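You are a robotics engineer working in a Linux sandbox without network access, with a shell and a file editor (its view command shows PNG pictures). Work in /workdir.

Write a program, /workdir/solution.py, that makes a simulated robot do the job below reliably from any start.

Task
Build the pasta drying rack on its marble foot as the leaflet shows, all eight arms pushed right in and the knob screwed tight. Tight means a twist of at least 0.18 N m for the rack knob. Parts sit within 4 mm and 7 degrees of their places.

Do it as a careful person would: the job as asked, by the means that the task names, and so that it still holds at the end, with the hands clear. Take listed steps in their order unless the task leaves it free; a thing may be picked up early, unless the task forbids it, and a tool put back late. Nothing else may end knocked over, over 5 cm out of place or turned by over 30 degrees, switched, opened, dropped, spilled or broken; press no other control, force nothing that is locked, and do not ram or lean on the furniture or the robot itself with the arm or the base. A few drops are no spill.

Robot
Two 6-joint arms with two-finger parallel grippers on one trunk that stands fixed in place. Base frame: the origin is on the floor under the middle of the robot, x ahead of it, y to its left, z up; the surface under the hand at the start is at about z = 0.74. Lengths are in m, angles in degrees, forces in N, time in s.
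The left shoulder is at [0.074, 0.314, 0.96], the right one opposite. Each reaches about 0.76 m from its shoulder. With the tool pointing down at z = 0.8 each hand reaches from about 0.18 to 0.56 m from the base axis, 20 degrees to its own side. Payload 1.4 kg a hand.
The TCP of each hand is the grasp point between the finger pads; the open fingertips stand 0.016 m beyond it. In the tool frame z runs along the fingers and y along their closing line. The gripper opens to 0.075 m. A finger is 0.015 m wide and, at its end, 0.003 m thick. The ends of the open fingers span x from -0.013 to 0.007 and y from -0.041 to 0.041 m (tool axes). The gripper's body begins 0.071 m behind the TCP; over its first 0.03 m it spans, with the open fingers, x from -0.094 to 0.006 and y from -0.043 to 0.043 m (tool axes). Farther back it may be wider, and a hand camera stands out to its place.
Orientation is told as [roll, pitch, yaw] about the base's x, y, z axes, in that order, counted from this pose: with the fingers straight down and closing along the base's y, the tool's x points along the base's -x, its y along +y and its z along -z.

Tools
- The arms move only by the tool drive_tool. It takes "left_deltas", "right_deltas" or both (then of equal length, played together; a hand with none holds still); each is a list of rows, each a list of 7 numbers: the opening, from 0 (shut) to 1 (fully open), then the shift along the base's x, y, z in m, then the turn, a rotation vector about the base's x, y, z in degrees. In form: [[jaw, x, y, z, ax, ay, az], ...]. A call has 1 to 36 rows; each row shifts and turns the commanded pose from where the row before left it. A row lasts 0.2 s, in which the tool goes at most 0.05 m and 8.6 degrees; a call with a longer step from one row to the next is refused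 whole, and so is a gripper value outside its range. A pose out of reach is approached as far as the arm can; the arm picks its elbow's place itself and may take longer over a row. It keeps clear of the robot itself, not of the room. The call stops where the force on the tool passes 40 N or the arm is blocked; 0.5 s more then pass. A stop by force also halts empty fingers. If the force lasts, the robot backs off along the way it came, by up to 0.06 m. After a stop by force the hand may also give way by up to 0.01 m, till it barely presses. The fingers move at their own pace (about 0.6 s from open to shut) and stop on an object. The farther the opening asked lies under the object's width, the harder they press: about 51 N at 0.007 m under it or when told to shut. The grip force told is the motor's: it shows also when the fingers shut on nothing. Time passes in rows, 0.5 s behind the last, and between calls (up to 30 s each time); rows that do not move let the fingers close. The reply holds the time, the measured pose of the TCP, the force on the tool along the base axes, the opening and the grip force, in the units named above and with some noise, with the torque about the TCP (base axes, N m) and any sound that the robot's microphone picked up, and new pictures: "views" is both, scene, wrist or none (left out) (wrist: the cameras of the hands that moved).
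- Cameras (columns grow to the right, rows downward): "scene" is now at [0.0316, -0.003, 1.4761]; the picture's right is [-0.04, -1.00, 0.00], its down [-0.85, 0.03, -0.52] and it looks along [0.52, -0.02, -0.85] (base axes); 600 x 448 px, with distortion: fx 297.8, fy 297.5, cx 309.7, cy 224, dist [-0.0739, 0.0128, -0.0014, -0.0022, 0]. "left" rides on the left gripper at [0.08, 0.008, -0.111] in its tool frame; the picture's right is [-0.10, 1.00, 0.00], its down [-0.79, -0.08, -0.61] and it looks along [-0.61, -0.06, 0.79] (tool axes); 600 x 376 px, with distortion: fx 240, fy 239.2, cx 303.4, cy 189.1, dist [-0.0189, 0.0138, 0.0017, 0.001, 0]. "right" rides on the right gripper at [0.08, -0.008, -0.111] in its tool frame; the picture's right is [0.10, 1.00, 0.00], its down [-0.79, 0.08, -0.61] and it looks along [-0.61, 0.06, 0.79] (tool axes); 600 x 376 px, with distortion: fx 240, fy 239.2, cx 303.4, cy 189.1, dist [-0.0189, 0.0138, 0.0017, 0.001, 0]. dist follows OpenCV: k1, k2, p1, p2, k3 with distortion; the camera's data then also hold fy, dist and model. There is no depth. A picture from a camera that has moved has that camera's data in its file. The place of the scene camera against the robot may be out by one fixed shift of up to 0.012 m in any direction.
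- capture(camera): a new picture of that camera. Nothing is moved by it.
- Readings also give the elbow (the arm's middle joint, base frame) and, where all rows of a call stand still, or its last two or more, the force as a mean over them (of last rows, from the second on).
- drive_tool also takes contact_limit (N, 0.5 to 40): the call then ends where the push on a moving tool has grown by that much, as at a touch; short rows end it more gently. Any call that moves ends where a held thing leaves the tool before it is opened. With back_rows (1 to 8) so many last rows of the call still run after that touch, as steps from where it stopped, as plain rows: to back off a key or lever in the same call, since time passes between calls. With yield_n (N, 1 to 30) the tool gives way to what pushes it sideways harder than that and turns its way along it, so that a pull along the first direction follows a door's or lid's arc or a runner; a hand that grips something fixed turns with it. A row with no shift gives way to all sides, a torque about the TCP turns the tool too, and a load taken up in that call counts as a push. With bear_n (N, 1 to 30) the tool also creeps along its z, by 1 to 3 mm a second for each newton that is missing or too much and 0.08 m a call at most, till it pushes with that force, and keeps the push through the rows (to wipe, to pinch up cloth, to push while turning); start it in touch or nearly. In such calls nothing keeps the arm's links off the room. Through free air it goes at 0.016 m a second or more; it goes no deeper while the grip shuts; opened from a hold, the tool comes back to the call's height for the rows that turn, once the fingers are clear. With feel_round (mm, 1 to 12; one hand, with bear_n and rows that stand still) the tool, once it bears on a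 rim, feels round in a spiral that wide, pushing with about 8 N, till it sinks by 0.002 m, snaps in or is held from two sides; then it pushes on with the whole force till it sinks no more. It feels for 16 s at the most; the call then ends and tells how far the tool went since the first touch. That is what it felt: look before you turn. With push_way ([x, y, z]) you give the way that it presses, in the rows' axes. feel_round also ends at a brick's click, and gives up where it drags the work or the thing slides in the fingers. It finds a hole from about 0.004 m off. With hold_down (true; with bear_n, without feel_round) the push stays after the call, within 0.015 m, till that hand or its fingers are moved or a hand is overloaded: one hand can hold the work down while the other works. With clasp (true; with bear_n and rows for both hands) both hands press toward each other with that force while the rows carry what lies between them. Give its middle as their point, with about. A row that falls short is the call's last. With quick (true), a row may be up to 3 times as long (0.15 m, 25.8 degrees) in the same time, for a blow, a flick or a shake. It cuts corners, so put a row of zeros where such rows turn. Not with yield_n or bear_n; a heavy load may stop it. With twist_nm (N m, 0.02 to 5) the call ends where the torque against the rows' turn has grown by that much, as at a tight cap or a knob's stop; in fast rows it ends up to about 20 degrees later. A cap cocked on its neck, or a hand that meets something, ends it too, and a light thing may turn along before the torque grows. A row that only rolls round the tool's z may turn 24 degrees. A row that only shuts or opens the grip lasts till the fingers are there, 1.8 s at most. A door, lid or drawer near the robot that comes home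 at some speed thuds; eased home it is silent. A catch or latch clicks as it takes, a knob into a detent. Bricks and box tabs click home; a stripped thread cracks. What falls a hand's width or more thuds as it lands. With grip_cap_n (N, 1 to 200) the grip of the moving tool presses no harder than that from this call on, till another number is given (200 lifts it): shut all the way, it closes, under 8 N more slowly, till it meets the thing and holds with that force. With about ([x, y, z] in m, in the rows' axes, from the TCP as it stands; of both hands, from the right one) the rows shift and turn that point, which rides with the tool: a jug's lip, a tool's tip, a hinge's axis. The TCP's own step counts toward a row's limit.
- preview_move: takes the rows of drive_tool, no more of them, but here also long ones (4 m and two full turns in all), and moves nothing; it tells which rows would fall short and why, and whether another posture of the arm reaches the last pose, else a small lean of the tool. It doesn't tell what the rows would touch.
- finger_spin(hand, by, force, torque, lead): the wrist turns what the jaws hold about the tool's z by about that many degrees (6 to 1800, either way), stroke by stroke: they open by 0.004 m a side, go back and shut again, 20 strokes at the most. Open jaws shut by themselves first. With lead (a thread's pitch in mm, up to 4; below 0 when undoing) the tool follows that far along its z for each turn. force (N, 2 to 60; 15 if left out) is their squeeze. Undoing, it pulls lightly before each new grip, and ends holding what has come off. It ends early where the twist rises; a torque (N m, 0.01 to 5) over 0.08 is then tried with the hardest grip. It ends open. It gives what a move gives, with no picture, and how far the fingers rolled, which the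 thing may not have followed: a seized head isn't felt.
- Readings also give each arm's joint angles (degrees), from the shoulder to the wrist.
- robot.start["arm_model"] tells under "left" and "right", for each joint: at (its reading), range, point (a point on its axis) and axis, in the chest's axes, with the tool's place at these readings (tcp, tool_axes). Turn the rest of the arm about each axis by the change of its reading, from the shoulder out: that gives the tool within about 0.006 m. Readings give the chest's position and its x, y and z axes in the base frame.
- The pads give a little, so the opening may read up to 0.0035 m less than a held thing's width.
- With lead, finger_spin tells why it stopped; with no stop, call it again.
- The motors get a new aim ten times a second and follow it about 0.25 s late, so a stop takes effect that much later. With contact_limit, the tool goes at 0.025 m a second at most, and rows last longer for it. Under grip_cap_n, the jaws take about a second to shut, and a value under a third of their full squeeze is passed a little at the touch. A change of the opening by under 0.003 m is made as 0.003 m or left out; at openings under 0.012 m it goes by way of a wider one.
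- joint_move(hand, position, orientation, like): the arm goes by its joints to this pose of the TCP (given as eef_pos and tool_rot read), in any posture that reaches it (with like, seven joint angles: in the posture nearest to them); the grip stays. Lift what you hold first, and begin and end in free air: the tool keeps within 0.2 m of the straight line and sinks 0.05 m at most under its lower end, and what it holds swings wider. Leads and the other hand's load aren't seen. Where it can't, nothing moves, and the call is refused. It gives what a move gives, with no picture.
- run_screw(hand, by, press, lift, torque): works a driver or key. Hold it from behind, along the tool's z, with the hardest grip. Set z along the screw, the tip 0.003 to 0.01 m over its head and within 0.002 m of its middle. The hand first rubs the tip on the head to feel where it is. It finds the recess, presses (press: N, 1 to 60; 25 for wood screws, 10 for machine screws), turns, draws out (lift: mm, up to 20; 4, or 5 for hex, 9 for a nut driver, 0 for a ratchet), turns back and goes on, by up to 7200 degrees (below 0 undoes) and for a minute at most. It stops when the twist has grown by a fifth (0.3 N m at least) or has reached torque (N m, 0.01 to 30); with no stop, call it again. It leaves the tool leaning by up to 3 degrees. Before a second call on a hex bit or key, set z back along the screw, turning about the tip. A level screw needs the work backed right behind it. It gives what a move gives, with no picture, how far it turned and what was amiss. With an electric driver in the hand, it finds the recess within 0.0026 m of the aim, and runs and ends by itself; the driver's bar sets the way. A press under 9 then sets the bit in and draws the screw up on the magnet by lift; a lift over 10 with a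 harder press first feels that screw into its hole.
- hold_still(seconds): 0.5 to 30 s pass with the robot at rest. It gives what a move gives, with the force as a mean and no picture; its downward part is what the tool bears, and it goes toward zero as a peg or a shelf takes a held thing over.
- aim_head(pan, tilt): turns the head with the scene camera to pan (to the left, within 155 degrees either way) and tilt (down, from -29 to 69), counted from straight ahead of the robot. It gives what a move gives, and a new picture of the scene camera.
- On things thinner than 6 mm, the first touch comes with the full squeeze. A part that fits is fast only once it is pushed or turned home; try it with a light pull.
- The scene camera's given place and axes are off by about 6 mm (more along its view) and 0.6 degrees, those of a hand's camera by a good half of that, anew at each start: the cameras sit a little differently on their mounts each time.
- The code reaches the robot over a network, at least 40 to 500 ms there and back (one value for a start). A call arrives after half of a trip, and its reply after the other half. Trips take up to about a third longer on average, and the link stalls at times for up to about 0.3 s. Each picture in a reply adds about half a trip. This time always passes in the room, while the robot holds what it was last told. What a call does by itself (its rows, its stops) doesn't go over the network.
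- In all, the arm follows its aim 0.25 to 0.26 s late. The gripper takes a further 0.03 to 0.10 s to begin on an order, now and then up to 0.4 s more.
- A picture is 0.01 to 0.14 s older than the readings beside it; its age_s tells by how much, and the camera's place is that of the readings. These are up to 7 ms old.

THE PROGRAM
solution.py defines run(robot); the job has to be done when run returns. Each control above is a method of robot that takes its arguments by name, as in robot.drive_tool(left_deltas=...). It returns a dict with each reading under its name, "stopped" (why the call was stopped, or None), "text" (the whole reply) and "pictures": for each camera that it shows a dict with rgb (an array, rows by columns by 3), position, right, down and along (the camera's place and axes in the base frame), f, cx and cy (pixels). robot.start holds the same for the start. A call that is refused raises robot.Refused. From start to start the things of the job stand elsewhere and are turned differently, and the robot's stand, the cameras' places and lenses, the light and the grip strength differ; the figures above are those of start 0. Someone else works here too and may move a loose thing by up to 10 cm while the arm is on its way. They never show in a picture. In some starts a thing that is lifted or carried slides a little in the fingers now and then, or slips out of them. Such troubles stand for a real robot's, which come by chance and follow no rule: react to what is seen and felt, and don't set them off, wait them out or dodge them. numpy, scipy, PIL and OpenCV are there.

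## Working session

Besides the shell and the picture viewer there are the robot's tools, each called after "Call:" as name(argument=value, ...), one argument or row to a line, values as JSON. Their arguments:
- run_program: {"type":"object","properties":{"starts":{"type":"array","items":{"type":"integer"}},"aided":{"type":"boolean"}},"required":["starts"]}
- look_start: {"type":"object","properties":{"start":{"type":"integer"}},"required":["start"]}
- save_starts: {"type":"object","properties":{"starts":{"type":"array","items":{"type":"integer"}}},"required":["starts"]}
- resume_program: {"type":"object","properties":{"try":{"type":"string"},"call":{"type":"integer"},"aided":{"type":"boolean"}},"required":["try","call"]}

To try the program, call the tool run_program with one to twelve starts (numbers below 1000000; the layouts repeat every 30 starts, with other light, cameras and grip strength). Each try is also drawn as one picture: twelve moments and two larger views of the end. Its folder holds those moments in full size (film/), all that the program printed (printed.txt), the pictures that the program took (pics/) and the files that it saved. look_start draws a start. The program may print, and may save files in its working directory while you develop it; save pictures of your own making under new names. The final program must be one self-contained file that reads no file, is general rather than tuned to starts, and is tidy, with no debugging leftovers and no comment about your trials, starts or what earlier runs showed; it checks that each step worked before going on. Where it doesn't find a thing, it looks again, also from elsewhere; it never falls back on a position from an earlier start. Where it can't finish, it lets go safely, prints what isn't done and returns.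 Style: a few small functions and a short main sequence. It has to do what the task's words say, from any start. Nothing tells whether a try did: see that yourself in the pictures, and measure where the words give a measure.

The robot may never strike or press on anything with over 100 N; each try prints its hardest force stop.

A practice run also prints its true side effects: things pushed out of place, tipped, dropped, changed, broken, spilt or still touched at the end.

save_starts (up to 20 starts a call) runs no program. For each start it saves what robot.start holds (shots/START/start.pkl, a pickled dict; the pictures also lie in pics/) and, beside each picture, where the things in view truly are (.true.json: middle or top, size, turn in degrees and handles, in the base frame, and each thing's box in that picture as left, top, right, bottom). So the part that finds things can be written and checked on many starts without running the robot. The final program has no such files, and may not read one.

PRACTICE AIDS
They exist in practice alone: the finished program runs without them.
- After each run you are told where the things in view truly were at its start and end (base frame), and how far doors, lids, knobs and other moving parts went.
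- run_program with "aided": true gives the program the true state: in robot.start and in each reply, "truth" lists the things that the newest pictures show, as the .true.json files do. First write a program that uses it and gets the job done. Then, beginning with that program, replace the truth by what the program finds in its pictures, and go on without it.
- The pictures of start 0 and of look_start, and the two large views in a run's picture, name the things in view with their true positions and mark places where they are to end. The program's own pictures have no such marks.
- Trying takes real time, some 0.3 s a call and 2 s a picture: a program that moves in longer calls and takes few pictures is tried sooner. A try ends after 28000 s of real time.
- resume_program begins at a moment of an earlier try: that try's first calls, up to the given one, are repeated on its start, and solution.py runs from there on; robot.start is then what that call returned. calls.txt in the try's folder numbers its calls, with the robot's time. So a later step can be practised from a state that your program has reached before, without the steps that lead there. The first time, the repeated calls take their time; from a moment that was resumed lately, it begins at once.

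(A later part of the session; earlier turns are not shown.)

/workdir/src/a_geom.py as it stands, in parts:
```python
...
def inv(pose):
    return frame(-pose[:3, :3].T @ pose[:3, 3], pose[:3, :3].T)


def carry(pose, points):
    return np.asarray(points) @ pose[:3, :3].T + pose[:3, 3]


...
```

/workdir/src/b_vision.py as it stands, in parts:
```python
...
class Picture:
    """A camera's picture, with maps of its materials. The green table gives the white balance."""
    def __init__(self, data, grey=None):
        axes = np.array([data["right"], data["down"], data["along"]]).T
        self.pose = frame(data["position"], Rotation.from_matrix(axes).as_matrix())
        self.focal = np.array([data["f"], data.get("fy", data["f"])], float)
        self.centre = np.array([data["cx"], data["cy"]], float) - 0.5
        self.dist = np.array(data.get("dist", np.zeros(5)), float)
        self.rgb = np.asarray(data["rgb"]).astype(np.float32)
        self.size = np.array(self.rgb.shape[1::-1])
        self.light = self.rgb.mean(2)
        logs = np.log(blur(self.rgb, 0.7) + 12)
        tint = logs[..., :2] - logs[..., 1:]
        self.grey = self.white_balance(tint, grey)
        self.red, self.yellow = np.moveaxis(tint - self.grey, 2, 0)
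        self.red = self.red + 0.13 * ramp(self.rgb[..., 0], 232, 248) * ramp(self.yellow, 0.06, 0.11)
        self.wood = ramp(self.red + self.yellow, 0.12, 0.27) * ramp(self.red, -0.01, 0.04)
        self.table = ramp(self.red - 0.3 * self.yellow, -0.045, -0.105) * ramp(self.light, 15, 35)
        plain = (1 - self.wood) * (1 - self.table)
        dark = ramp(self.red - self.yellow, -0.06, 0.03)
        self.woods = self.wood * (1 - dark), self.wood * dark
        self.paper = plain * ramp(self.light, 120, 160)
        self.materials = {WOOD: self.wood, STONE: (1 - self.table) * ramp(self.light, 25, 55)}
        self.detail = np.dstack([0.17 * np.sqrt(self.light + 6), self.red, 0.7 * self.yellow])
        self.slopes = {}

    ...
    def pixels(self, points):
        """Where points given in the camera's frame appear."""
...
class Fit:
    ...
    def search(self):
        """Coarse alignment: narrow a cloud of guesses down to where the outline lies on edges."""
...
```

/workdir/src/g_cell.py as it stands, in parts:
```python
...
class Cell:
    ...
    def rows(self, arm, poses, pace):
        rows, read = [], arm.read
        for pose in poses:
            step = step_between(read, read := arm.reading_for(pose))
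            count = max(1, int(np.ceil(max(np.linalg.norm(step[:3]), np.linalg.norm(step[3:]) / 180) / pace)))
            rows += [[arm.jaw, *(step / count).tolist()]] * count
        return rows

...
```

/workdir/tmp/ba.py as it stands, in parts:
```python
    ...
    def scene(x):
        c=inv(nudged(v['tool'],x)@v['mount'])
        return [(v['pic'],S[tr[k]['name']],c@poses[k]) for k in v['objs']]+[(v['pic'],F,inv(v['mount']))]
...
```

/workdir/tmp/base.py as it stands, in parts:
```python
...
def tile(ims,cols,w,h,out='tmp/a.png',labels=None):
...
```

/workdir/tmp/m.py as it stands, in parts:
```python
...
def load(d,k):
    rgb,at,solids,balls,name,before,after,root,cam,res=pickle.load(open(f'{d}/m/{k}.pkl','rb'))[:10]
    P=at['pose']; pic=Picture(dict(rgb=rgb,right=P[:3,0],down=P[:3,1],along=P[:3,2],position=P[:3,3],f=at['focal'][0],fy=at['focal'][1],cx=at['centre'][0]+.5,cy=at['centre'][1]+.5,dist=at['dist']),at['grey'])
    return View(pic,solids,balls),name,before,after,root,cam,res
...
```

View /workdir/tmp/a.png

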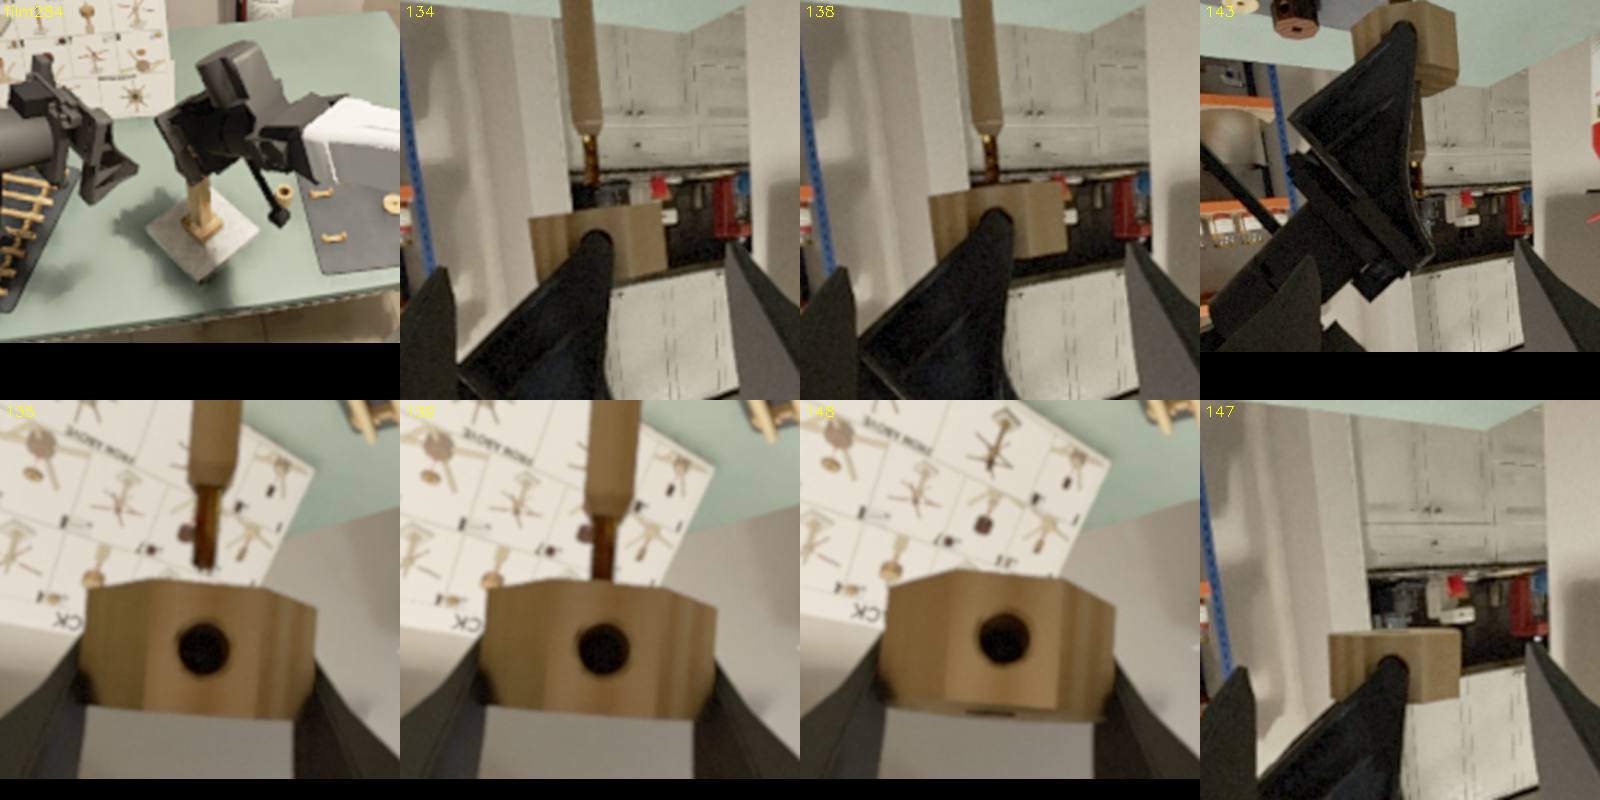

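```bash
cd /workdir && cat > tmp/t1.py <<'E'
exec(open('/workdir/tmp/base.py').read())
ims=[];lab=[]
for s in (1036,1042,1044,1045):
    d=f'runs/040_start{s}/pics/'; F=sorted(glob.glob(d+'*scene.png'),key=lambda f:int(f.split('/')[-1].split('_')[0])); print(s,[f.split('/')[-1][:4] for f in F])
    im=cv2.imread(F[-1]); j=json.load(open(F[-1][:-3]+'json'))
    pic=Picture(dict(j,rgb=im[:,:,::-1])); p=pic.pixels(carry(inv(pic.pose),[0.452,-0.1,0.99])).astype(int)
    ims.append(im[p[1]-100:p[1]+100,p[0]-100:p[0]+100]); lab.append(s)
tile(ims,2,700,700,labels=lab)
E
python3 tmp/t1.py
```

```text
1036 ['000_', '004_', '045_', '970_']
1042 ['000_', '004_', '044_', '916_']
1044 ['000_', '004_', '048_', '141_', '886_']
1045 ['000_', '004_', '046_', '830_']
```

View /workdir/tmp/a.png

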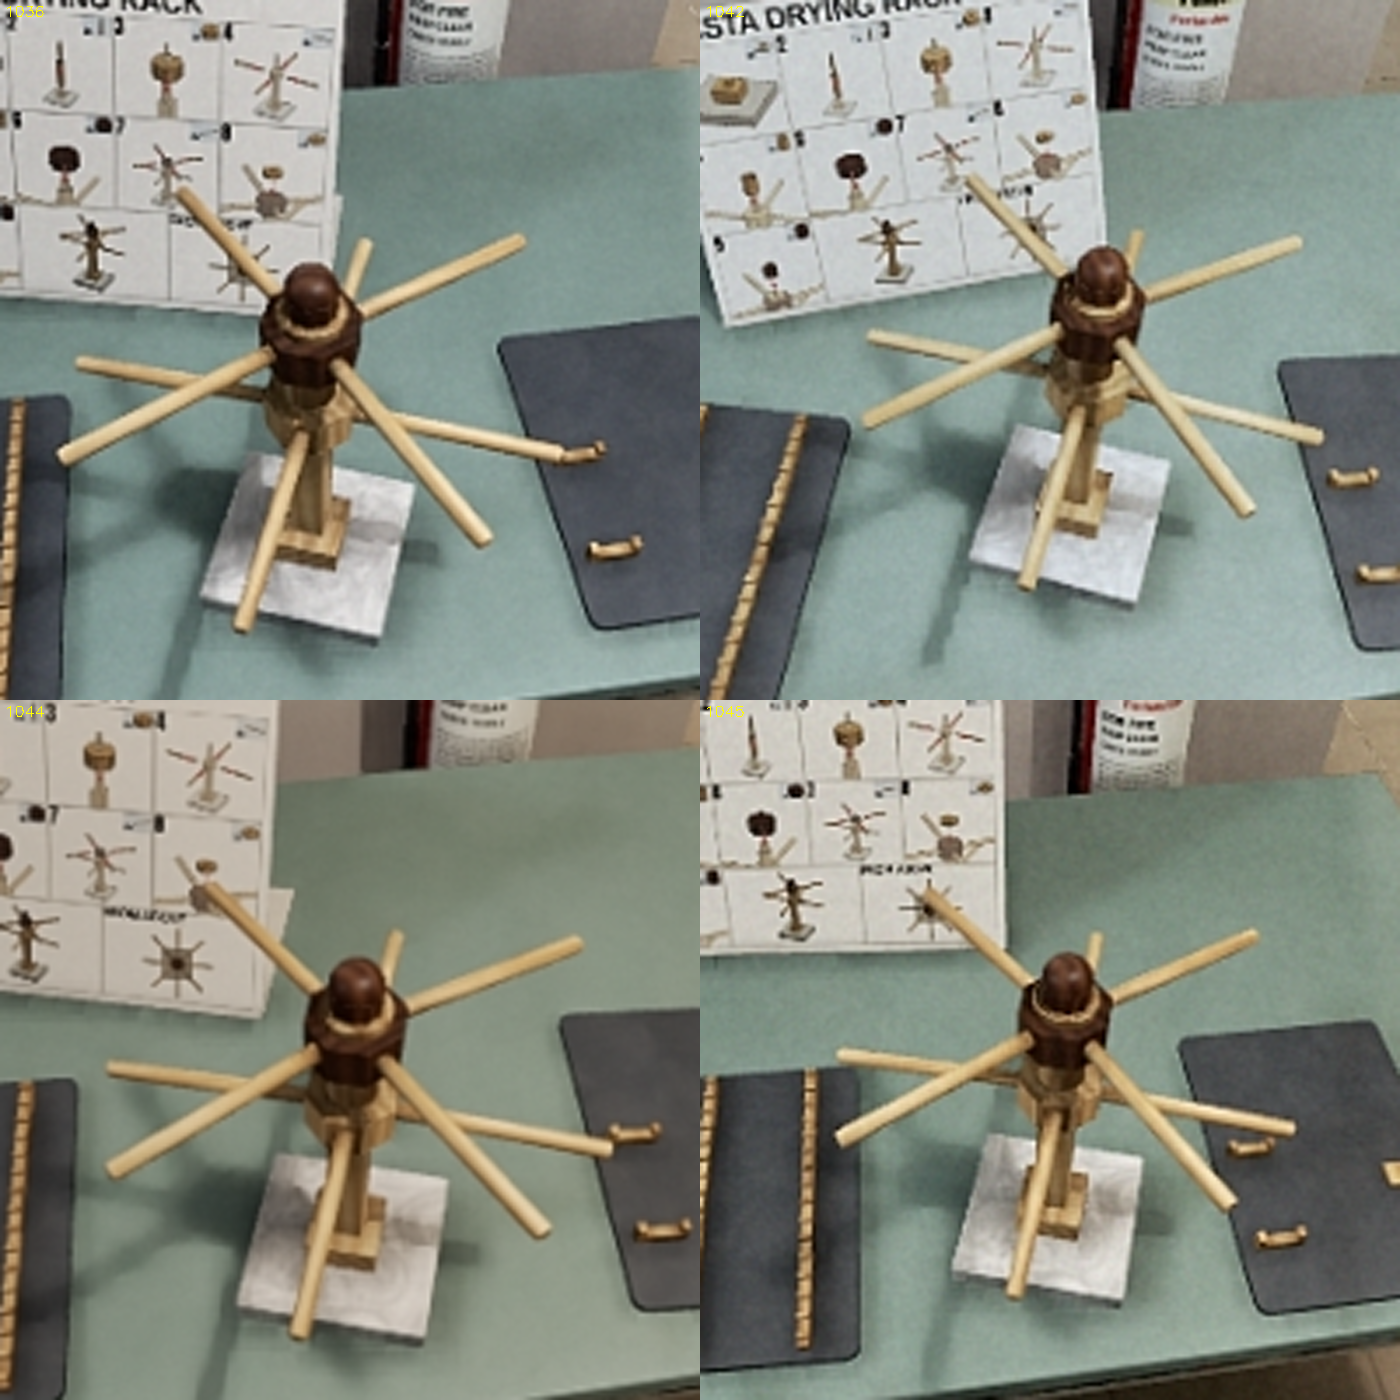

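```bash
cd /workdir && for d in runs/036_*; do echo "== $d"; grep -E "=== step (8|10|11|12|13|14)|DEPTH|check |TRUE|close look|\] in " $d/log.txt | awk '/step 8/{p=1} p' | grep -vE "DEPTH" | cut -c1-150 | sed -e 's/\[[0-9]* [0-9]*s\] //' | tr '\n' ';' | cut -c1-700; echo; done
```

```text
== runs/036_start300
=== step 8 the washer;=== step 10 tightening the knob;=== step 11 checking the arms;check 2.0 True;check 0.1 True;check 1.0 True;check -0.8 True;check 0.2 True;check 1.3 True;check -0.1 True;check 0.4 True;=== step 12 the upper arms' last push;=== step 13 the lower arms' last push;=== step 14 the knob's last twist;TRUE ['l r93.4 dz-3', 'l r93.0 dz-3', 'l r92.2 dz-3', 'l r92.5 dz-3', 'd r93.0 dz-3', 'd r92.1 dz-3', 'd r92.1 dz-3', 'd r93.0 dz-3'] [('m;

== runs/036_start301
=== step 8 the washer;=== step 10 tightening the knob;=== step 11 checking the arms;check 1.8 True;check -0.6 True;check 0.9 True;check -1.5 True;check 0.3 True;check 0.9 True;check -0.5 True;check 0.5 True;=== step 12 the upper arms' last push;=== step 13 the lower arms' last push;=== step 14 the knob's last twist;TRUE ['l r93.2 dz-3', 'l r92.9 dz-3', 'l r92.0 dz-3', 'l r93.2 dz-3', 'd r92.2 dz-3', 'd r92.8 dz-3', 'd r93.2 dz-3', 'd r92.5 dz-3'] [('m;

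== runs/036_start302
=== step 8 the washer;=== step 10 tightening the knob;=== step 11 checking the arms;check 1.5 True;check 1.1 True;check 0.8 True;check -1.4 True;check -0.1 True;check 1.3 True;check -0.3 True;check 0.3 True;=== step 12 the upper arms' last push;=== step 13 the lower arms' last push;=== step 14 the knob's last twist;TRUE ['l r93.0 dz-3', 'l r93.1 dz-3', 'l r92.1 dz-3', 'l r92.4 dz-3', 'd r93.0 dz-3', 'd r92.6 dz-3', 'd r93.0 dz-3', 'd r93.1 dz-3'] [('m;

== runs/036_start303
=== step 8 the washer;=== step 10 tightening the knob;=== step 11 checking the arms;check 1.4 True;check 1.3 True;check 2.8 False;check 1.4 True;check 2.6 False;check 1.2 True;check 1.3 True;check -0.2 True;=== step 12 the upper arms' last push;close look True True 0.00011794096751702177;=== step 13 the lower arms' last push;close look True True 0.0003235066734570413;=== step 14 the knob's last twist;TRUE ['l r92.7 dz-3', 'l r92.5 dz-3', 'l r92.8 dz-3', 'l r93.2 dz-3', 'd r92.6 dz-3', 'd r92.6 dz-3', 'd r92.7 dz-3', 'd r91.8 dz-3'] [('m;

== runs/036_start304
=== step 8 the washer;=== step 10 tightening the knob;=== step 11 checking the arms;check 0.6 True;check 0.6 True;check -0.5 True;check 2.7 False;check 0.8 True;check 2.0 True;check 1.7 True;check 0.6 True;=== step 12 the upper arms' last push;=== step 13 the lower arms' last push;close look True True -2.032093609455332e-05;=== step 14 the knob's last twist;TRUE ['l r92.4 dz-3', 'l r92.4 dz-3', 'l r93.3 dz-3', 'l r92.4 dz-3', 'd r93.0 dz-3', 'd r92.5 dz-3', 'd r92.5 dz-3', 'd r93.1 dz-3'] [('m;

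== runs/036_start305
=== step 8 the washer;=== step 10 tightening the knob;=== step 11 checking the arms;check 1.0 True;check 0.2 True;check 1.1 True;check -1.1 True;check 0.7 True;check 0.2 True;check 0.8 True;check -0.6 True;=== step 12 the upper arms' last push;=== step 13 the lower arms' last push;=== step 14 the knob's last twist;TRUE ['l r93.1 dz-3', 'l r92.4 dz-3', 'l r92.7 dz-3', 'l r93.1 dz-3', 'd r93.1 dz-3', 'd r92.6 dz-3', 'd r92.2 dz-3', 'd r92.2 dz-3'] [('m;

== runs/036_start306
=== step 8 the washer;=== step 10 tightening the knob;=== step 11 checking the arms;check 1.2 True;check 0.5 True;check 1.6 True;check -1.1 True;check 0.3 True;check 0.4 True;check 1.0 True;check -0.2 True;=== step 12 the upper arms' last push;=== step 13 the lower arms' last push;=== step 14 the knob's last twist;TRUE ['l r92.2 dz-3', 'l r92.9 dz-3', 'l r92.9 dz-3', 'l r92.9 dz-3', 'd r92.5 dz-3', 'd r92.0 dz-3', 'd r93.3 dz-3', 'd r92.8 dz-3'] [('m;

== runs/036_start307
=== step 8 the washer;=== step 10 tightening the knob;=== step 11 checking the arms;check 0.4 True;check 0.6 True;check -1.3 True;check 1.6 True;check 0.4 True;check 0.3 True;check 0.8 True;check 0.5 True;=== step 12 the upper arms' last push;=== step 13 the lower arms' last push;=== step 14 the knob's last twist;TRUE ['l r92.7 dz-3', 'l r92.8 dz-3', 'l r92.8 dz-3', 'l r92.2 dz-3', 'd r93.1 dz-3', 'd r92.2 dz-3', 'd r94.0 dz-4', 'd r92.7 dz-3'] [('m;

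== runs/036_start308
=== step 8 the washer;=== step 10 tightening the knob;=== step 11 checking the arms;check 1.6 True;check 1.1 True;check 1.1 True;check -0.4 True;check 1.6 True;check -0.6 True;check 1.8 True;check 0.5 True;=== step 12 the upper arms' last push;=== step 13 the lower arms' last push;=== step 14 the knob's last twist;TRUE ['l r92.8 dz-3', 'l r92.2 dz-3', 'l r92.8 dz-3', 'l r92.8 dz-3', 'd r92.7 dz-3', 'd r92.7 dz-3', 'd r92.3 dz-3', 'd r92.7 dz-3'] [('m;

== runs/036_start310
=== step 8 the washer;=== step 10 tightening the knob;=== step 11 checking the arms;check 0.5 True;check 0.1 True;check -1.3 True;check 1.3 True;check 0.3 True;check -0.2 True;check -0.5 True;check 0.5 True;=== step 12 the upper arms' last push;=== step 13 the lower arms' last push;=== step 14 the knob's last twist;TRUE ['l r92.7 dz-3', 'l r93.7 dz-3', 'l r92.8 dz-3', 'l r91.8 dz-3', 'd r92.4 dz-3', 'd r92.2 dz-3', 'd r92.7 dz-3', 'd r92.8 dz-3'] [('m;

== runs/036_start312
=== step 8 the washer;=== step 10 tightening the knob;=== step 11 checking the arms;check 0.2 True;check 0.6 True;check -0.6 True;check 2.2 True;check -0.0 True;check 1.0 True;check 0.3 True;check 0.6 True;=== step 12 the upper arms' last push;=== step 13 the lower arms' last push;=== step 14 the knob's last twist;TRUE ['l r93.1 dz-3', 'l r92.7 dz-3', 'l r92.7 dz-3', 'l r92.7 dz-3', 'd r92.9 dz-3', 'd r91.6 dz-3', 'd r93.1 dz-3', 'd r92.9 dz-3'] [('m;

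== runs/036_start319
=== step 8 the washer;=== step 10 tightening the knob;=== step 11 checking the arms;check 0.6 True;check 1.0 True;check 1.4 True;check 1.2 True;check 0.1 True;check 0.6 True;check 0.0 True;check -0.6 True;=== step 12 the upper arms' last push;=== step 13 the lower arms' last push;=== step 14 the knob's last twist;TRUE ['l r92.0 dz-3', 'l r92.7 dz-3', 'l r93.7 dz-3', 'l r92.5 dz-3', 'd r93.0 dz-3', 'd r92.5 dz-3', 'd r92.2 dz-3', 'd r93.2 dz-3'] [('m;
```

```bash
cd /workdir && d=$(ls -d runs/036_* | head -1); grep -E "=== step|DEPTH|\] in " $d/log.txt | cut -c1-130 | awk 'NR%1==0' | tail -75
```

```text
[0 0s] === step 0 finding the parts
[33 106s] === step 1 placing the foot
[48 135s] === step 2 the post
[87 223s] === step 3 the light hub
[118 276s] === step 4 the lower arms
[172 347s] DEPTH l166:95.8 [('marble', -106.0, 0), ('light ', 75.0, 0), ('dark h', -90.0, 0)]
[176 353s] DEPTH l165:91.4 [('marble', -106.0, 0), ('light ', 74.0, 2), ('dark h', -90.0, 0)]
[177 353s] in True (1.0 0.4 3.4)
[202 399s] DEPTH l-103:92.6 [('marble', -15.0, 0), ('light ', 167.0, 2), ('dark h', -90.0, 0)]
[216 420s] DEPTH l-103:92.6 l166:96.8 [('marble', -15.0, 0), ('light ', 166.0, 2), ('dark h', -90.0, 0)]
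[220 426s] DEPTH l-104:92.1 l166:92.1 [('marble', -15.0, 0), ('light ', 165.0, 2), ('dark h', -90.0, 0)]
[221 426s] in True (1.0 0.8 3.5)
[245 470s] DEPTH l-103:91.6 l-13:91.6 [('marble', 75.0, 0), ('light ', -104.0, 3), ('dark h', -90.0, 0)]
[275 504s] DEPTH l-103:92.5 l-14:92.2 l167:96.6 [('marble', 75.0, 0), ('light ', -104.0, 2), ('dark h', -90.0, 0)]
[279 510s] DEPTH l-103:92.5 l-14:92.9 l166:91.7 [('marble', 75.0, 0), ('light ', -104.0, 0), ('dark h', -90.0, 0)]
[280 510s] in True (0.7 0.4 3.9)
[304 554s] DEPTH l-103:92.5 l-12:92.0 l77:92.5 [('marble', 165.0, 0), ('light ', -13.0, 0), ('dark h', -90.0, 0)]
[318 575s] DEPTH l-103:92.5 l-13:92.3 l76:92.9 l166:95.8 [('marble', 165.0, 0), ('light ', -14.0, 1), ('dark h', -90.0, 0)]
[322 582s] DEPTH l-104:92.0 l-14:91.7 l76:92.0 l166:92.9 [('marble', 165.0, 0), ('light ', -15.0, 0), ('dark h', -90.0, 0)]
[323 582s] in True (1.2 0.9 3.4)
[323 582s] === step 5 the spacer
[349 631s] DEPTH l-104:91.7 l-14:92.7 l75:92.2 l166:91.7 [('marble', 165.0, 0), ('light ', -15.0, 0), ('dark h', -90.0, 0)]
[352 635s] DEPTH l-104:92.0 l-14:91.7 l76:92.0 l166:92.9 [('marble', 165.0, 0), ('light ', -15.0, 0), ('dark h', -90.0, 0)]
[353 635s] === step 6 the dark hub
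[379 676s] DEPTH l-104:91.7 l-14:92.7 l75:92.2 l166:91.7 [('marble', 165.0, 0), ('light ', -15.0, 0), ('dark h', -16.0, 0)]
[382 680s] DEPTH l-104:92.0 l-14:91.7 l76:92.0 l166:92.9 [('marble', 165.0, 0), ('light ', -15.0, 0), ('dark h', -16.0, 0)]
[383 680s] === step 7 the upper arms
[418 732s] DEPTH d119:96.3 l-104:92.0 l-14:91.7 l76:92.0 l166:92.9 [('marble', 165.0, 0), ('light ', -15.0, 0), ('dark h', -17.0, 
[422 738s] DEPTH d119:92.1 l-104:91.7 l-14:92.7 l75:92.2 l166:91.7 [('marble', 165.0, 0), ('light ', -15.0, 0), ('dark h', -16.0, 
[423 738s] in True (0.5 -0.5 4.4)
[447 780s] DEPTH d-145:92.7 l-103:92.2 l-13:92.2 l77:92.2 l167:92.5 [('marble', -106.0, 0), ('light ', 77.0, 0), ('dark h', 80.0, 
[461 803s] DEPTH d-145:92.7 d125:96.3 l-103:92.2 l-13:92.2 l77:92.2 l166:92.7 [('marble', -106.0, 0), ('light ', 77.0, 0), ('dark 
[465 808s] DEPTH d-148:92.2 d124:92.4 l-104:92.7 l-14:92.7 l76:92.7 l166:92.0 [('marble', -106.0, 0), ('light ', 76.0, 0), ('dark 
[466 808s] in True (0.4 1.2 3.6)
[490 851s] DEPTH d-140:91.6 d-51:92.5 l-100:92.4 l-9:92.3 l81:92.3 l171:92.1 [('marble', -13.0, 0), ('light ', 170.0, 0), ('dark h
[505 877s] DEPTH d-142:91.9 d-53:92.8 d128:96.2 l-101:92.8 l-10:92.4 l80:92.4 l170:92.4 [('marble', -13.0, 0), ('light ', 169.0, 0
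[509 882s] DEPTH d-143:92.1 d-54:93.1 d127:92.2 l-102:93.0 l-11:91.8 l79:91.8 l169:92.6 [('marble', -13.0, 0), ('light ', 168.0, 0
[510 882s] in True (0.2 1.6 3.5)
[535 926s] DEPTH d-141:91.7 d-50:92.4 d39:92.5 l-99:93.1 l-10:92.4 l81:92.3 l171:92.1 [('marble', 78.0, 0), ('light ', -100.0, 0),
[558 960s] DEPTH d-142:91.9 d-52:91.9 d37:92.8 d128:96.2 l-99:93.1 l-10:92.4 l81:92.3 l171:92.1 [('marble', 78.0, 0), ('light ', -
[562 965s] DEPTH d-143:92.1 d-53:92.1 d36:93.1 d127:91.4 l-100:92.4 l-11:92.8 l79:91.6 l170:92.4 [('marble', 78.0, 0), ('light ', 
[563 965s] in True (0.4 1.6 3.5)
[563 965s] === step 8 the washer
[595 1015s] DEPTH d-143:92.1 d-53:92.1 d36:93.1 d127:91.5 l-100:92.4 l-11:92.8 l79:91.6 l170:92.4 [('marble', 78.0, 0), ('light ',
[596 1015s] === step 9 the knob
[622 1056s] DEPTH d-143:91.4 d-52:92.7 d36:93.1 d127:92.3 l-100:92.4 l-11:92.8 l79:92.6 l169:92.6 [('marble', 78.0, 0), ('light ',
[625 1060s] DEPTH d-143:92.1 d-53:92.1 d36:93.1 d127:91.5 l-100:92.4 l-11:92.6 l79:92.6 l169:92.6 [('marble', 78.0, 0), ('light ',
[626 1060s] === step 10 tightening the knob
[639 1084s] DEPTH d-146:92.2 d-56:92.2 d34:93.0 d124:92.2 l-103:92.2 l-14:92.7 l77:92.5 l167:92.5 [('marble', 78.0, 0), ('light ',
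[644 1096s] DEPTH d-145:91.9 d-55:91.9 d34:92.2 d125:91.9 l-102:93.0 l-13:92.5 l77:92.2 l167:92.2 [('marble', 78.0, 0), ('light ',
[649 1108s] DEPTH d-146:92.2 d-56:92.2 d34:92.4 d124:92.2 l-103:92.2 l-14:92.7 l77:92.5 l167:92.5 [('marble', 78.0, 0), ('light ',
[659 1133s] DEPTH d-146:92.2 d-56:92.2 d34:93.0 d124:92.2 l-103:92.2 l-14:92.7 l77:92.5 l167:92.5 [('marble', 78.0, 0), ('light ',
[664 1145s] DEPTH d-146:92.2 d-56:92.2 d34:92.4 d124:92.2 l-103:92.5 l-14:92.9 l77:92.5 l167:92.5 [('marble', 78.0, 0), ('light ',
[669 1158s] DEPTH d-146:92.2 d-56:92.2 d34:92.4 d124:92.2 l-103:92.2 l-14:92.7 l77:92.5 l167:92.5 [('marble', 78.0, 0), ('light ',
[675 1172s] DEPTH d-146:92.2 d-56:92.2 d34:92.4 d124:92.2 l-102:93.2 l-14:92.7 l77:92.5 l167:92.5 [('marble', 78.0, 0), ('light ',
[680 1185s] DEPTH d-146:92.2 d-56:93.0 d34:92.4 d124:91.6 l-103:92.5 l-14:92.9 l76:92.7 l167:92.5 [('marble', 78.0, 0), ('light ',
[685 1197s] DEPTH d-146:92.2 d-56:92.2 d34:92.4 d124:92.2 l-102:93.2 l-14:92.9 l76:92.7 l167:92.5 [('marble', 78.0, 0), ('light ',
[690 1210s] DEPTH d-146:93.0 d-56:91.6 d34:92.4 d124:92.2 l-103:92.5 l-14:92.9 l76:92.7 l167:92.5 [('marble', 78.0, 0), ('light ',
[696 1223s] DEPTH d-146:92.2 d-56:92.2 d34:92.4 d124:92.2 l-103:92.2 l-14:92.9 l76:92.7 l167:92.5 [('marble', 78.0, 0), ('light ',
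[707 1249s] DEPTH d-146:93.0 d-56:92.2 d34:92.4 d124:92.2 l-103:92.2 l-14:92.9 l76:92.7 l167:92.5 [('marble', 78.0, 0), ('light ',
[712 1261s] DEPTH d-146:92.4 d-56:92.4 d34:92.4 d124:92.4 l-103:92.5 l-14:92.9 l76:92.7 l167:92.5 [('marble', 78.0, 0), ('light ',
[717 1273s] DEPTH d-146:92.4 d-56:92.4 d33:93.3 d124:92.4 l-103:92.5 l-14:92.9 l76:92.7 l166:92.7 [('marble', 78.0, 0), ('light ',
[722 1285s] DEPTH d-146:92.4 d-56:92.4 d33:91.9 d124:92.4 l-103:92.5 l-14:92.9 l76:92.9 l166:92.7 [('marble', 78.0, 0), ('light ',
[727 1298s] DEPTH d-146:92.4 d-56:92.4 d33:92.7 d123:91.9 l-103:92.5 l-15:93.2 l76:92.9 l166:91.7 [('marble', 78.0, 0), ('light ',
[732 1310s] DEPTH d-146:92.4 d-56:92.4 d33:92.7 d124:92.4 l-103:92.5 l-15:93.2 l76:92.9 l166:92.7 [('marble', 78.0, 0), ('light ',
[737 1322s] DEPTH d-146:92.4 d-57:91.9 d33:92.7 d123:91.9 l-103:92.5 l-15:93.2 l76:92.0 l166:92.7 [('marble', 78.0, 0), ('light ',
[742 1335s] DEPTH d-147:91.9 d-57:91.9 d33:92.7 d123:91.9 l-103:92.5 l-15:93.2 l76:92.0 l166:92.7 [('marble', 78.0, 0), ('light ',
[747 1346s] DEPTH d-146:92.4 d-56:92.4 d34:92.4 d124:92.4 l-102:93.2 l-14:92.7 l76:92.7 l167:92.5 [('marble', 78.0, 0), ('light ',
[752 1352s] DEPTH d-146:92.1 d-56:92.1 d34:93.0 d124:93.0 l-102:93.0 l-13:93.4 l77:92.5 l167:92.2 [('marble', 78.0, 0), ('light ',
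[753 1352s] === step 11 checking the arms
[756 1368s] === step 12 the upper arms' last push
[756 1368s] === step 13 the lower arms' last push
[756 1368s] === step 14 the knob's last twist
```

```bash
cd /workdir && cat > tmp/t1.py <<'E'
exec(open('/workdir/tmp/base.py').read())
s=sys.argv[1]; d=f'runs/040_start{s}/pics/'; F=sorted(glob.glob(d+'*.json'),key=lambda f:int(f.split('/')[-1].split('_')[0]))
out=[]
for f in F:
    n=f.split('/')[-1][:-5]
    if int(n.split('_')[0])>=int(sys.argv[2]):
        j=json.load(open(f)); out.append('%s(%d,%d,%d)'%(n.replace('_right','R').replace('_left','L'),*np.round(np.array(j['position'])*100)))
print(' '.join(out))
E
python3 tmp/t1.py 1036 400; echo; python3 tmp/t1.py 1044 740; nproc
```

```text
400L(16,3,100) 403R(39,-24,105) 404L(19,2,98) 408R(39,-24,105) 409L(20,2,98) 412R(39,-24,105) 416R(39,-24,105) 417L(20,3,103) 419R(30,-36,95) 421R(36,-58,85) 422R(36,-58,85) 424R(30,-36,95) 427R(56,-19,85) 429R(56,-22,82) 435R(56,-23,85) 438L(30,14,105) 439R(34,-16,112) 442L(30,14,105) 443R(34,-15,111) 446L(30,14,105) 447R(34,-15,110) 451L(30,14,105) 454L(30,14,105) 455R(30,-19,104) 457R(38,-41,95) 459R(41,-62,85) 461R(42,-60,82) 466R(43,-59,85) 469L(36,17,105) 470R(32,-12,112) 473L(36,17,105) 474R(32,-12,110) 478L(36,17,105) 479R(32,-12,109) 482L(36,17,105) 483R(32,-12,110) 486L(36,17,105) 487R(32,-12,109) 490L(36,17,105) 491R(32,-12,110) 494L(36,17,105) 495R(32,-12,109) 498L(36,17,105) 501L(36,17,105) 502R(27,-14,107) 504L(34,26,94) 507L(53,44,86) 509L(53,41,83) 514L(53,40,86) 516R(28,-14,112) 518R(28,-14,112) 519L(34,22,107) 522R(28,-14,112) 523L(35,19,105) 526R(28,-14,112) 527L(35,18,105) 530R(28,-14,112) 534R(28,-14,112) 535L(35,19,109) 538L(38,26,95) 540L(56,41,86) 542L(56,40,82) 550L(56,40,85) 552R(26,1,109) 554R(29,0,106) 563R(28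,-16,112) 566R(28,-16,112) 567L(31,21,105) 570R(28,-16,112) 571L(32,18,103) 574R(28,-16,112) 575L(33,17,103) 578R(28,-16,112) 579L(32,18,103) 582R(28,-16,112) 583L(33,17,103) 586R(28,-16,112) 590R(28,-16,112) 591L(33,19,107) 593R(27,-14,112) 594R(27,-14,112) 596L(32,22,106) 598L(33,19,104) 602L(34,17,101) 607R(27,-14,112) 608L(34,20,106) 610L(32,22,106) 612L(34,20,104) 616L(35,17,101) 620R(27,-14,112) 621L(34,20,106) 623L(42,26,95) 625L(58,43,86) 627L(59,40,83) 632L(59,40,86) 634R(25,1,109) 636R(28,0,106) 647R(28,-16,112) 649R(28,-16,112) 650L(32,21,108) 653R(28,-16,112) 654L(33,18,105) 657R(28,-16,112) 658L(34,17,106) 661R(28,-16,112) 662L(33,18,105) 665R(28,-16,112) 666L(34,17,105) 669R(28,-16,112) 673R(28,-16,112) 674L(34,18,110) 676R(28,-15,112) 677R(28,-15,112) 679L(32,22,108) 682L(33,19,105) 686L(34,16,102) 690R(28,-15,112) 691L(34,19,107) 693L(46,26,95) 695L(61,44,84) 697L(62,41,81) 705L(62,41,84) 707R(26,0,110) 709R(29,0,107) 719R(28,-15,112) 721R(28,-15,112) 722L(31,21,106) 725R(28,-15,112) 726L(33,18,103) 729R(28,-15,112) 730L(33,17,104) 733R(28,-15,112) 737R(28,-15,112) 738L(33,18,108) 740R(31,-40,94) 742R(27,-52,84) 744R(31,-51,81) 749R(31,-50,84) 753L(35,17,105) 754R(32,-13,110) 757L(35,17,105) 758R(33,-13,109) 761L(35,17,105) 762R(33,-13,108) 765L(35,17,105) 766R(33,-13,109) 769L(35,17,105) 770R(33,-13,108) 773L(35,17,105) 774R(33,-13,109) 777L(35,17,105) 778R(33,-13,108) 781L(35,17,105) 784L(35,17,105) 785R(28,-15,109) 787R(22,-35,95) 789R(22,-49,85) 791R(24,-48,81) 796R(24,-48,85) 800L(33,16,105) 801R(33,-14,111) 804L(33,16,105) 805R(33,-14,110) 808L(33,16,105) 809R(33,-14,109) 812L(33,15,105) 813R(33,-14,110) 816L(33,15,105) 817R(33,-14,109) 820L(33,15,105) 821R(33,-14,110) 824L(33,15,105) 825R(33,-14,109) 828L(33,15,105) 831L(33,15,105) 832R(28,-17,111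) 834R(28,-17,113) 836R(30,-15,111) 840R(43,-21,108) 845R(43,-21,108) 851R(43,-21,108) 856R(43,-21,108) 861R(43,-21,108) 867R(43,-21,108) 872R(43,-21,108) 878R(43,-21,108) 884R(43,-21,108) 889R(43,-21,108) 894R(43,-21,108) 899R(43,-21,108) 905R(43,-21,108) 910R(43,-21,108) 916R(43,-21,108) 921R(42,-21,108) 927R(43,-21,108) 932R(43,-21,107) 937R(43,-21,107) 943R(43,-21,107) 949R(43,-21,108) 955R(43,-21,107) 960R(43,-21,108) 965L(33,15,105) 966R(41,-26,110) 970_scene(3,-1,148)

740R(33,-18,109) 743L(35,14,105) 744R(33,-18,108) 747L(35,14,105) 750L(35,14,105) 751R(28,-20,110) 753R(28,-21,113) 756R(30,-20,111) 760R(43,-24,108) 765R(43,-24,108) 770R(43,-24,108) 775R(43,-24,108) 780R(43,-24,108) 786R(43,-24,108) 791R(43,-24,108) 796R(43,-24,108) 802R(43,-24,108) 807R(43,-24,108) 813R(43,-24,108) 818R(43,-24,107) 823R(43,-24,107) 828R(43,-24,108) 833R(43,-24,107) 838R(43,-24,107) 844R(43,-24,107) 849R(43,-24,107) 854R(43,-24,107) 859R(43,-24,107) 864R(43,-24,107) 869R(43,-24,107) 876R(43,-24,107) 881L(35,14,105) 882R(41,-29,110) 886_scene(3,-1,148) 889R(25,-5,110) 891R(28,-6,107) 900R(25,-7,110) 902R(28,-8,107) 911R(29,-21,112) 912R(29,-21,112) 914R(28,-21,113) 916R(31,-19,110) 920R(43,-24,107) 925R(43,-24,107) 931L(13,47,108) 932R(41,-29,110)
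2
```

```bash
cd /workdir && cat > tmp/t2.py <<'E'
exec(open('/workdir/tmp/base.py').read())
s=sys.argv[1]; d=f'runs/040_start{s}/pics/'; N=sys.argv[3:]; box=list(map(int,sys.argv[2].split(',')))
def g(n):
    im=cv2.imread(glob.glob(d+n+'_*.png')[0]); im=(255*(im/255)**0.7).astype(np.uint8)
    return im[box[1]:box[3],box[0]:box[2]]
c=3; w=1590//c
tile([g(n) for n in N],c,w,int(w*(box[3]-box[1])/(box[2]-box[0])),labels=N)
E
python3 tmp/t2.py 1036 0,0,600,376 530 534 586 590 594 607 620 669 673 690 733 737
```

```text
(no output)
```

View /workdir/tmp/a.png

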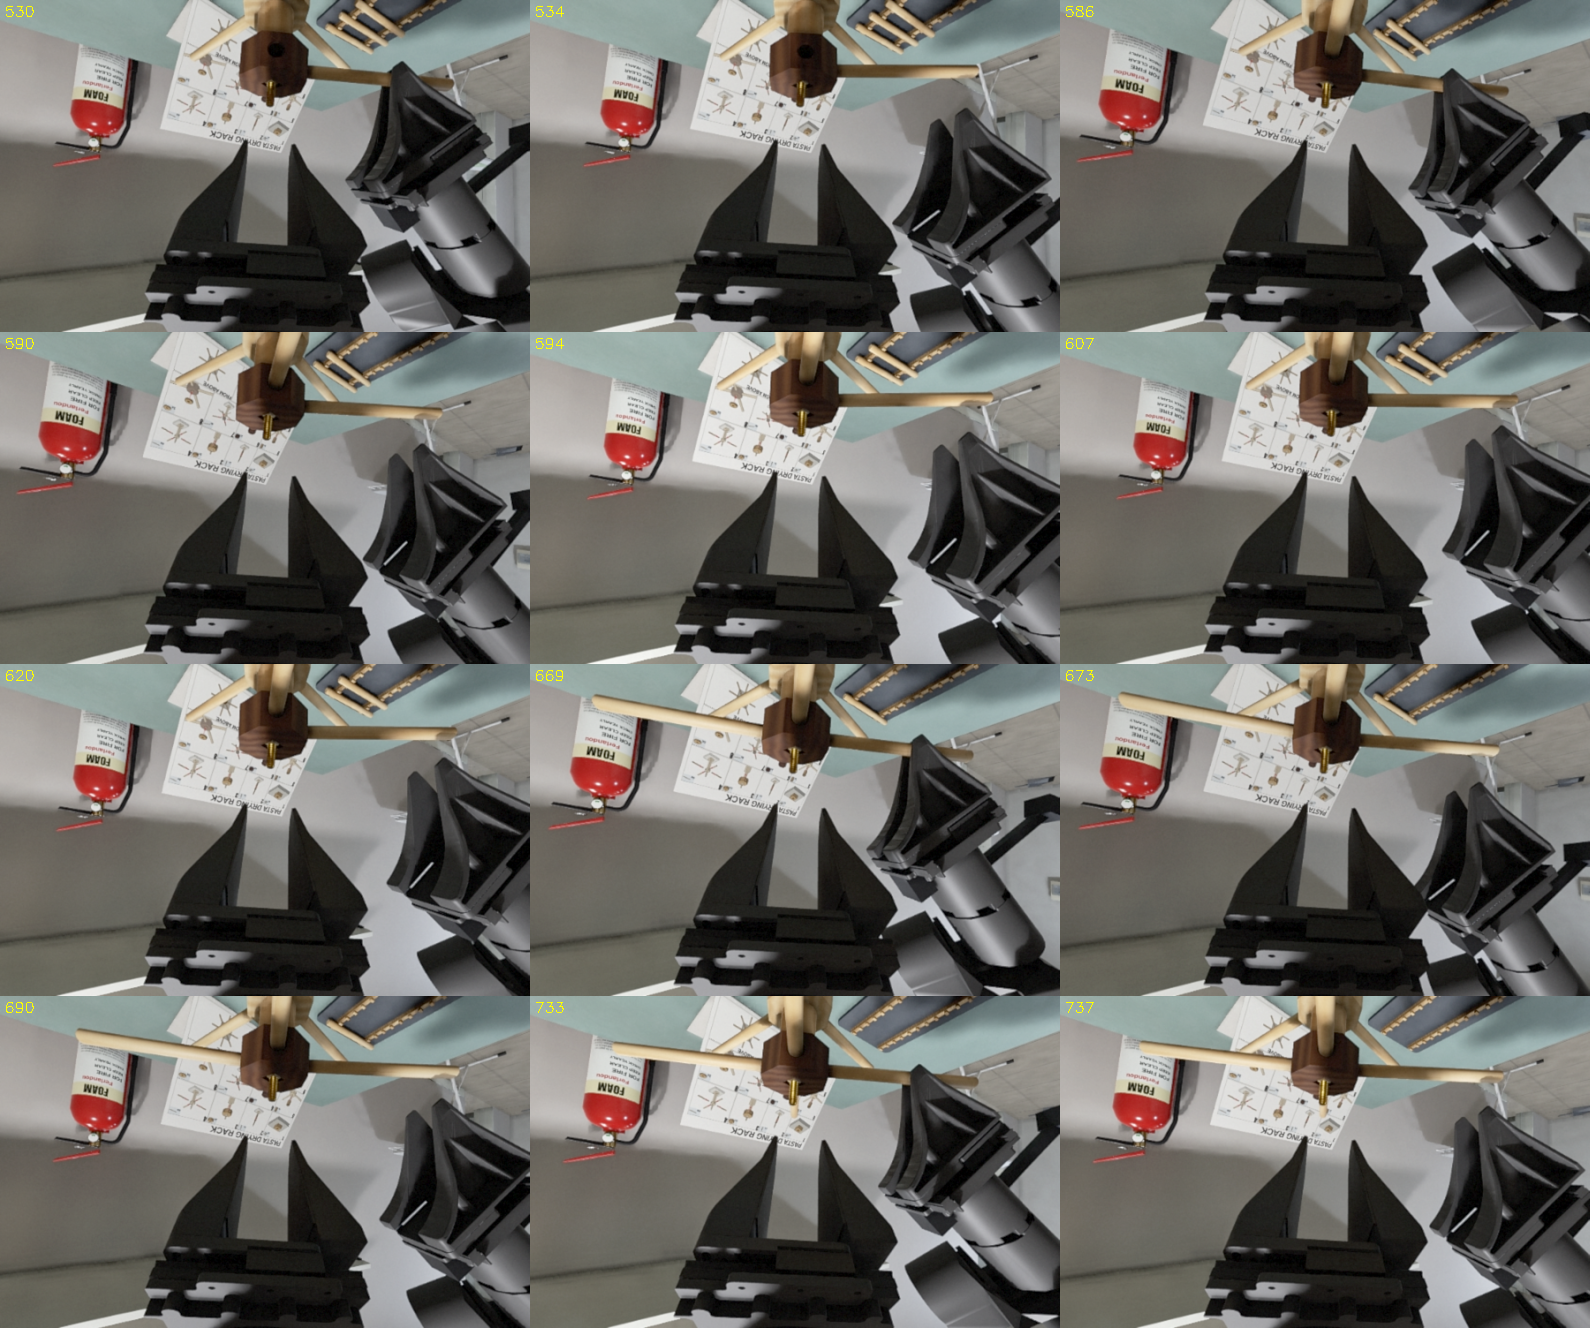

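```bash
cd /workdir && cat > tmp/t3.py <<'E'
import glob,re,sys
for f in sorted(glob.glob('runs/03[3-9]_*/log.txt')):
    last='';prev='';rows=[];step=''
    for l in open(f):
        if '=== step' in l: step=l.split()[4]
        if 'DEPTH' in l: prev,last=last,l
        if re.search(r'\] in (True|False|None)',l):
            ds=re.findall(r'([ld])(-?\d+):([\d.]+)',last); k='d' if step in('7','12') else 'l'
            tgt=125 if k=='d' else 167
            c=[(abs((int(b)-tgt+180)%360-180),r) for a,b,r in ds if a==k]
            est=l.split('(')[1].split()[0]
            rows.append('%s%s/%s%s'%(k,min(c)[1] if c else '?',est,'' if ' True' in l else '!'))
        if 'close look' in l: rows.append('CL%.1f'%(1000*float(l.split()[-1])))
    if rows: print(f[5:17],' '.join(rows))
E
python3 tmp/t3.py; python3 tmp/t1.py 1042 400 | tr ' ' '\n' | awk -F'(' '{printf "%s ",$1}' | cut -c1-1200
```

```text
406R 408R 409L 412R 413L 416R 417L 420R 421L 424R 425L 428R 429L 432R 433L 437R 439R 440L 443R 444L 447R 448L 451R 455R 456L 458R 460R 462R 468R 471L 472R 475L 476R 479L 480R 483L 486L 487R 489R 492R 494R 499R 502L 503R 506L 507R 510L 511R 514L 517L 518R 520L 523L 525L 531L 533R 536R 537L 540R 541L 544R 545L 548R 552R 553L 556L 558L 560L 565L 567R 569R 578R 580R 581L 584R 585L 589R 590L 593R 597R 598L 600L 602L 604L 609L 611R 613R 623R 625R 626L 629R 630L 633R 634L 637R 641R 642L 644L 646L 648L 653L 655R 658R 667R 669R 670L 673R 674L 677R 678L 681R 685R 686L 688R 691R 693R 698R 701L 702R 705L 706R 709L 710R 713L 714R 717L 718R 721L 722R 725L 726R 729L 732L 733R 735R 737R 739R 745R 748L 749R 752L 753R 756L 757R 760L 761R 764L 765R 768L 769R 772L 773R 776L 779L 780R 782R 784R 788R 795R 800R 806R 811R 816R 821R 827R 833R 838R 844R 849R 854R 860R 865R 870R 875R 880R 885R 891R 896R 901R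 906R 911L 912R 916_scene Traceback (most recent call last):
  File "/workdir/tmp/t3.py", line 5, in <module>
    if '=== step' in l: step=l.split()[4]
                             ~~~~~~~~~^^^
IndexError: list index out of range
```

```bash
cd /workdir && sed -i "s/step=l.split()\[4\]/step=(l.split()+['']*3)[4]/" tmp/t3.py && python3 tmp/t3.py; python3 tmp/t2.py 1042 200,20,600,130 548 552 593 597 637 641 669 681 685 667 623 578
```

```text
036_start300 l91.4/1.0 l92.1/1.0 l91.7/0.7 l92.9/1.2 d92.1/0.5 d92.4/0.4 d92.2/0.2 d91.4/0.4
036_start301 l92.8/0.5 l92.0/0.2 l91.8/-0.5 l92.4/0.4 d91.9/0.3 d92.7/0.7 d92.2/0.3 d91.7/0.2
036_start302 l92.6/0.3 l91.9/0.8 l92.1/2.6 CL2.4 l91.4/0.4 l93.0/1.0 d91.8/2.4 CL2.6 d91.8/2.8 d92.4/1.3 d91.8/1.0 d92.8/0.9 d91.6/1.5
036_start303 l91.9/1.2 l91.9/1.1 l92.4/0.8 l91.8/1.7 CL1.8 l92.1/1.5 d91.1/0.6 d92.0/0.4 d91.5/0.3 d92.7/0.4 CL0.1 CL0.3
036_start304 l91.7/0.2 l91.9/0.9 l92.7/-1.0 l92.0/0.3 d92.3/0.7 d92.0/0.7 d92.2/1.3 d92.4/1.0 CL-0.0
036_start305 l92.5/0.6 l92.0/0.5 l92.9/0.1 l91.8/0.7 d92.1/0.6 d91.9/0.7 d92.6/0.7 d92.8/0.8
036_start306 l92.9/1.2 l92.1/0.3 l92.5/0.8 l91.5/1.2 d91.9/0.5 d91.8/0.6 d92.7/0.1 d91.9/0.5
036_start307 l92.7/0.2 l92.9/0.0 l92.2/0.0 l92.2/0.4 d92.6/0.5 d92.7/0.3 d93.5/2.3 CL2.4 d93.1/2.0 d92.6/1.5
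036_start308 l92.8/0.5 l91.9/1.6 l91.7/-0.1 l93.0/0.9 d91.8/0.6 d91.5/0.4 d92.2/0.3 d91.5/0.4
036_start310 l91.9/-0.2 l92.0/0.1 l91.8/-0.2 l92.4/0.2 d92.7/0.2 d92.1/0.3 d92.2/0.3 d92.6/0.2
036_start312 l92.3/0.3 l92.3/0.2 l91.8/0.0 l92.4/0.8 d91.4/0.9 d91.7/1.2 d92.2/0.4 d92.2/0.9
036_start319 l92.9/1.2 l92.1/1.2 l91.8/0.6 l91.7/0.9 d92.6/0.2 d92.4/0.2 d91.9/0.1 d91.3/0.1
```

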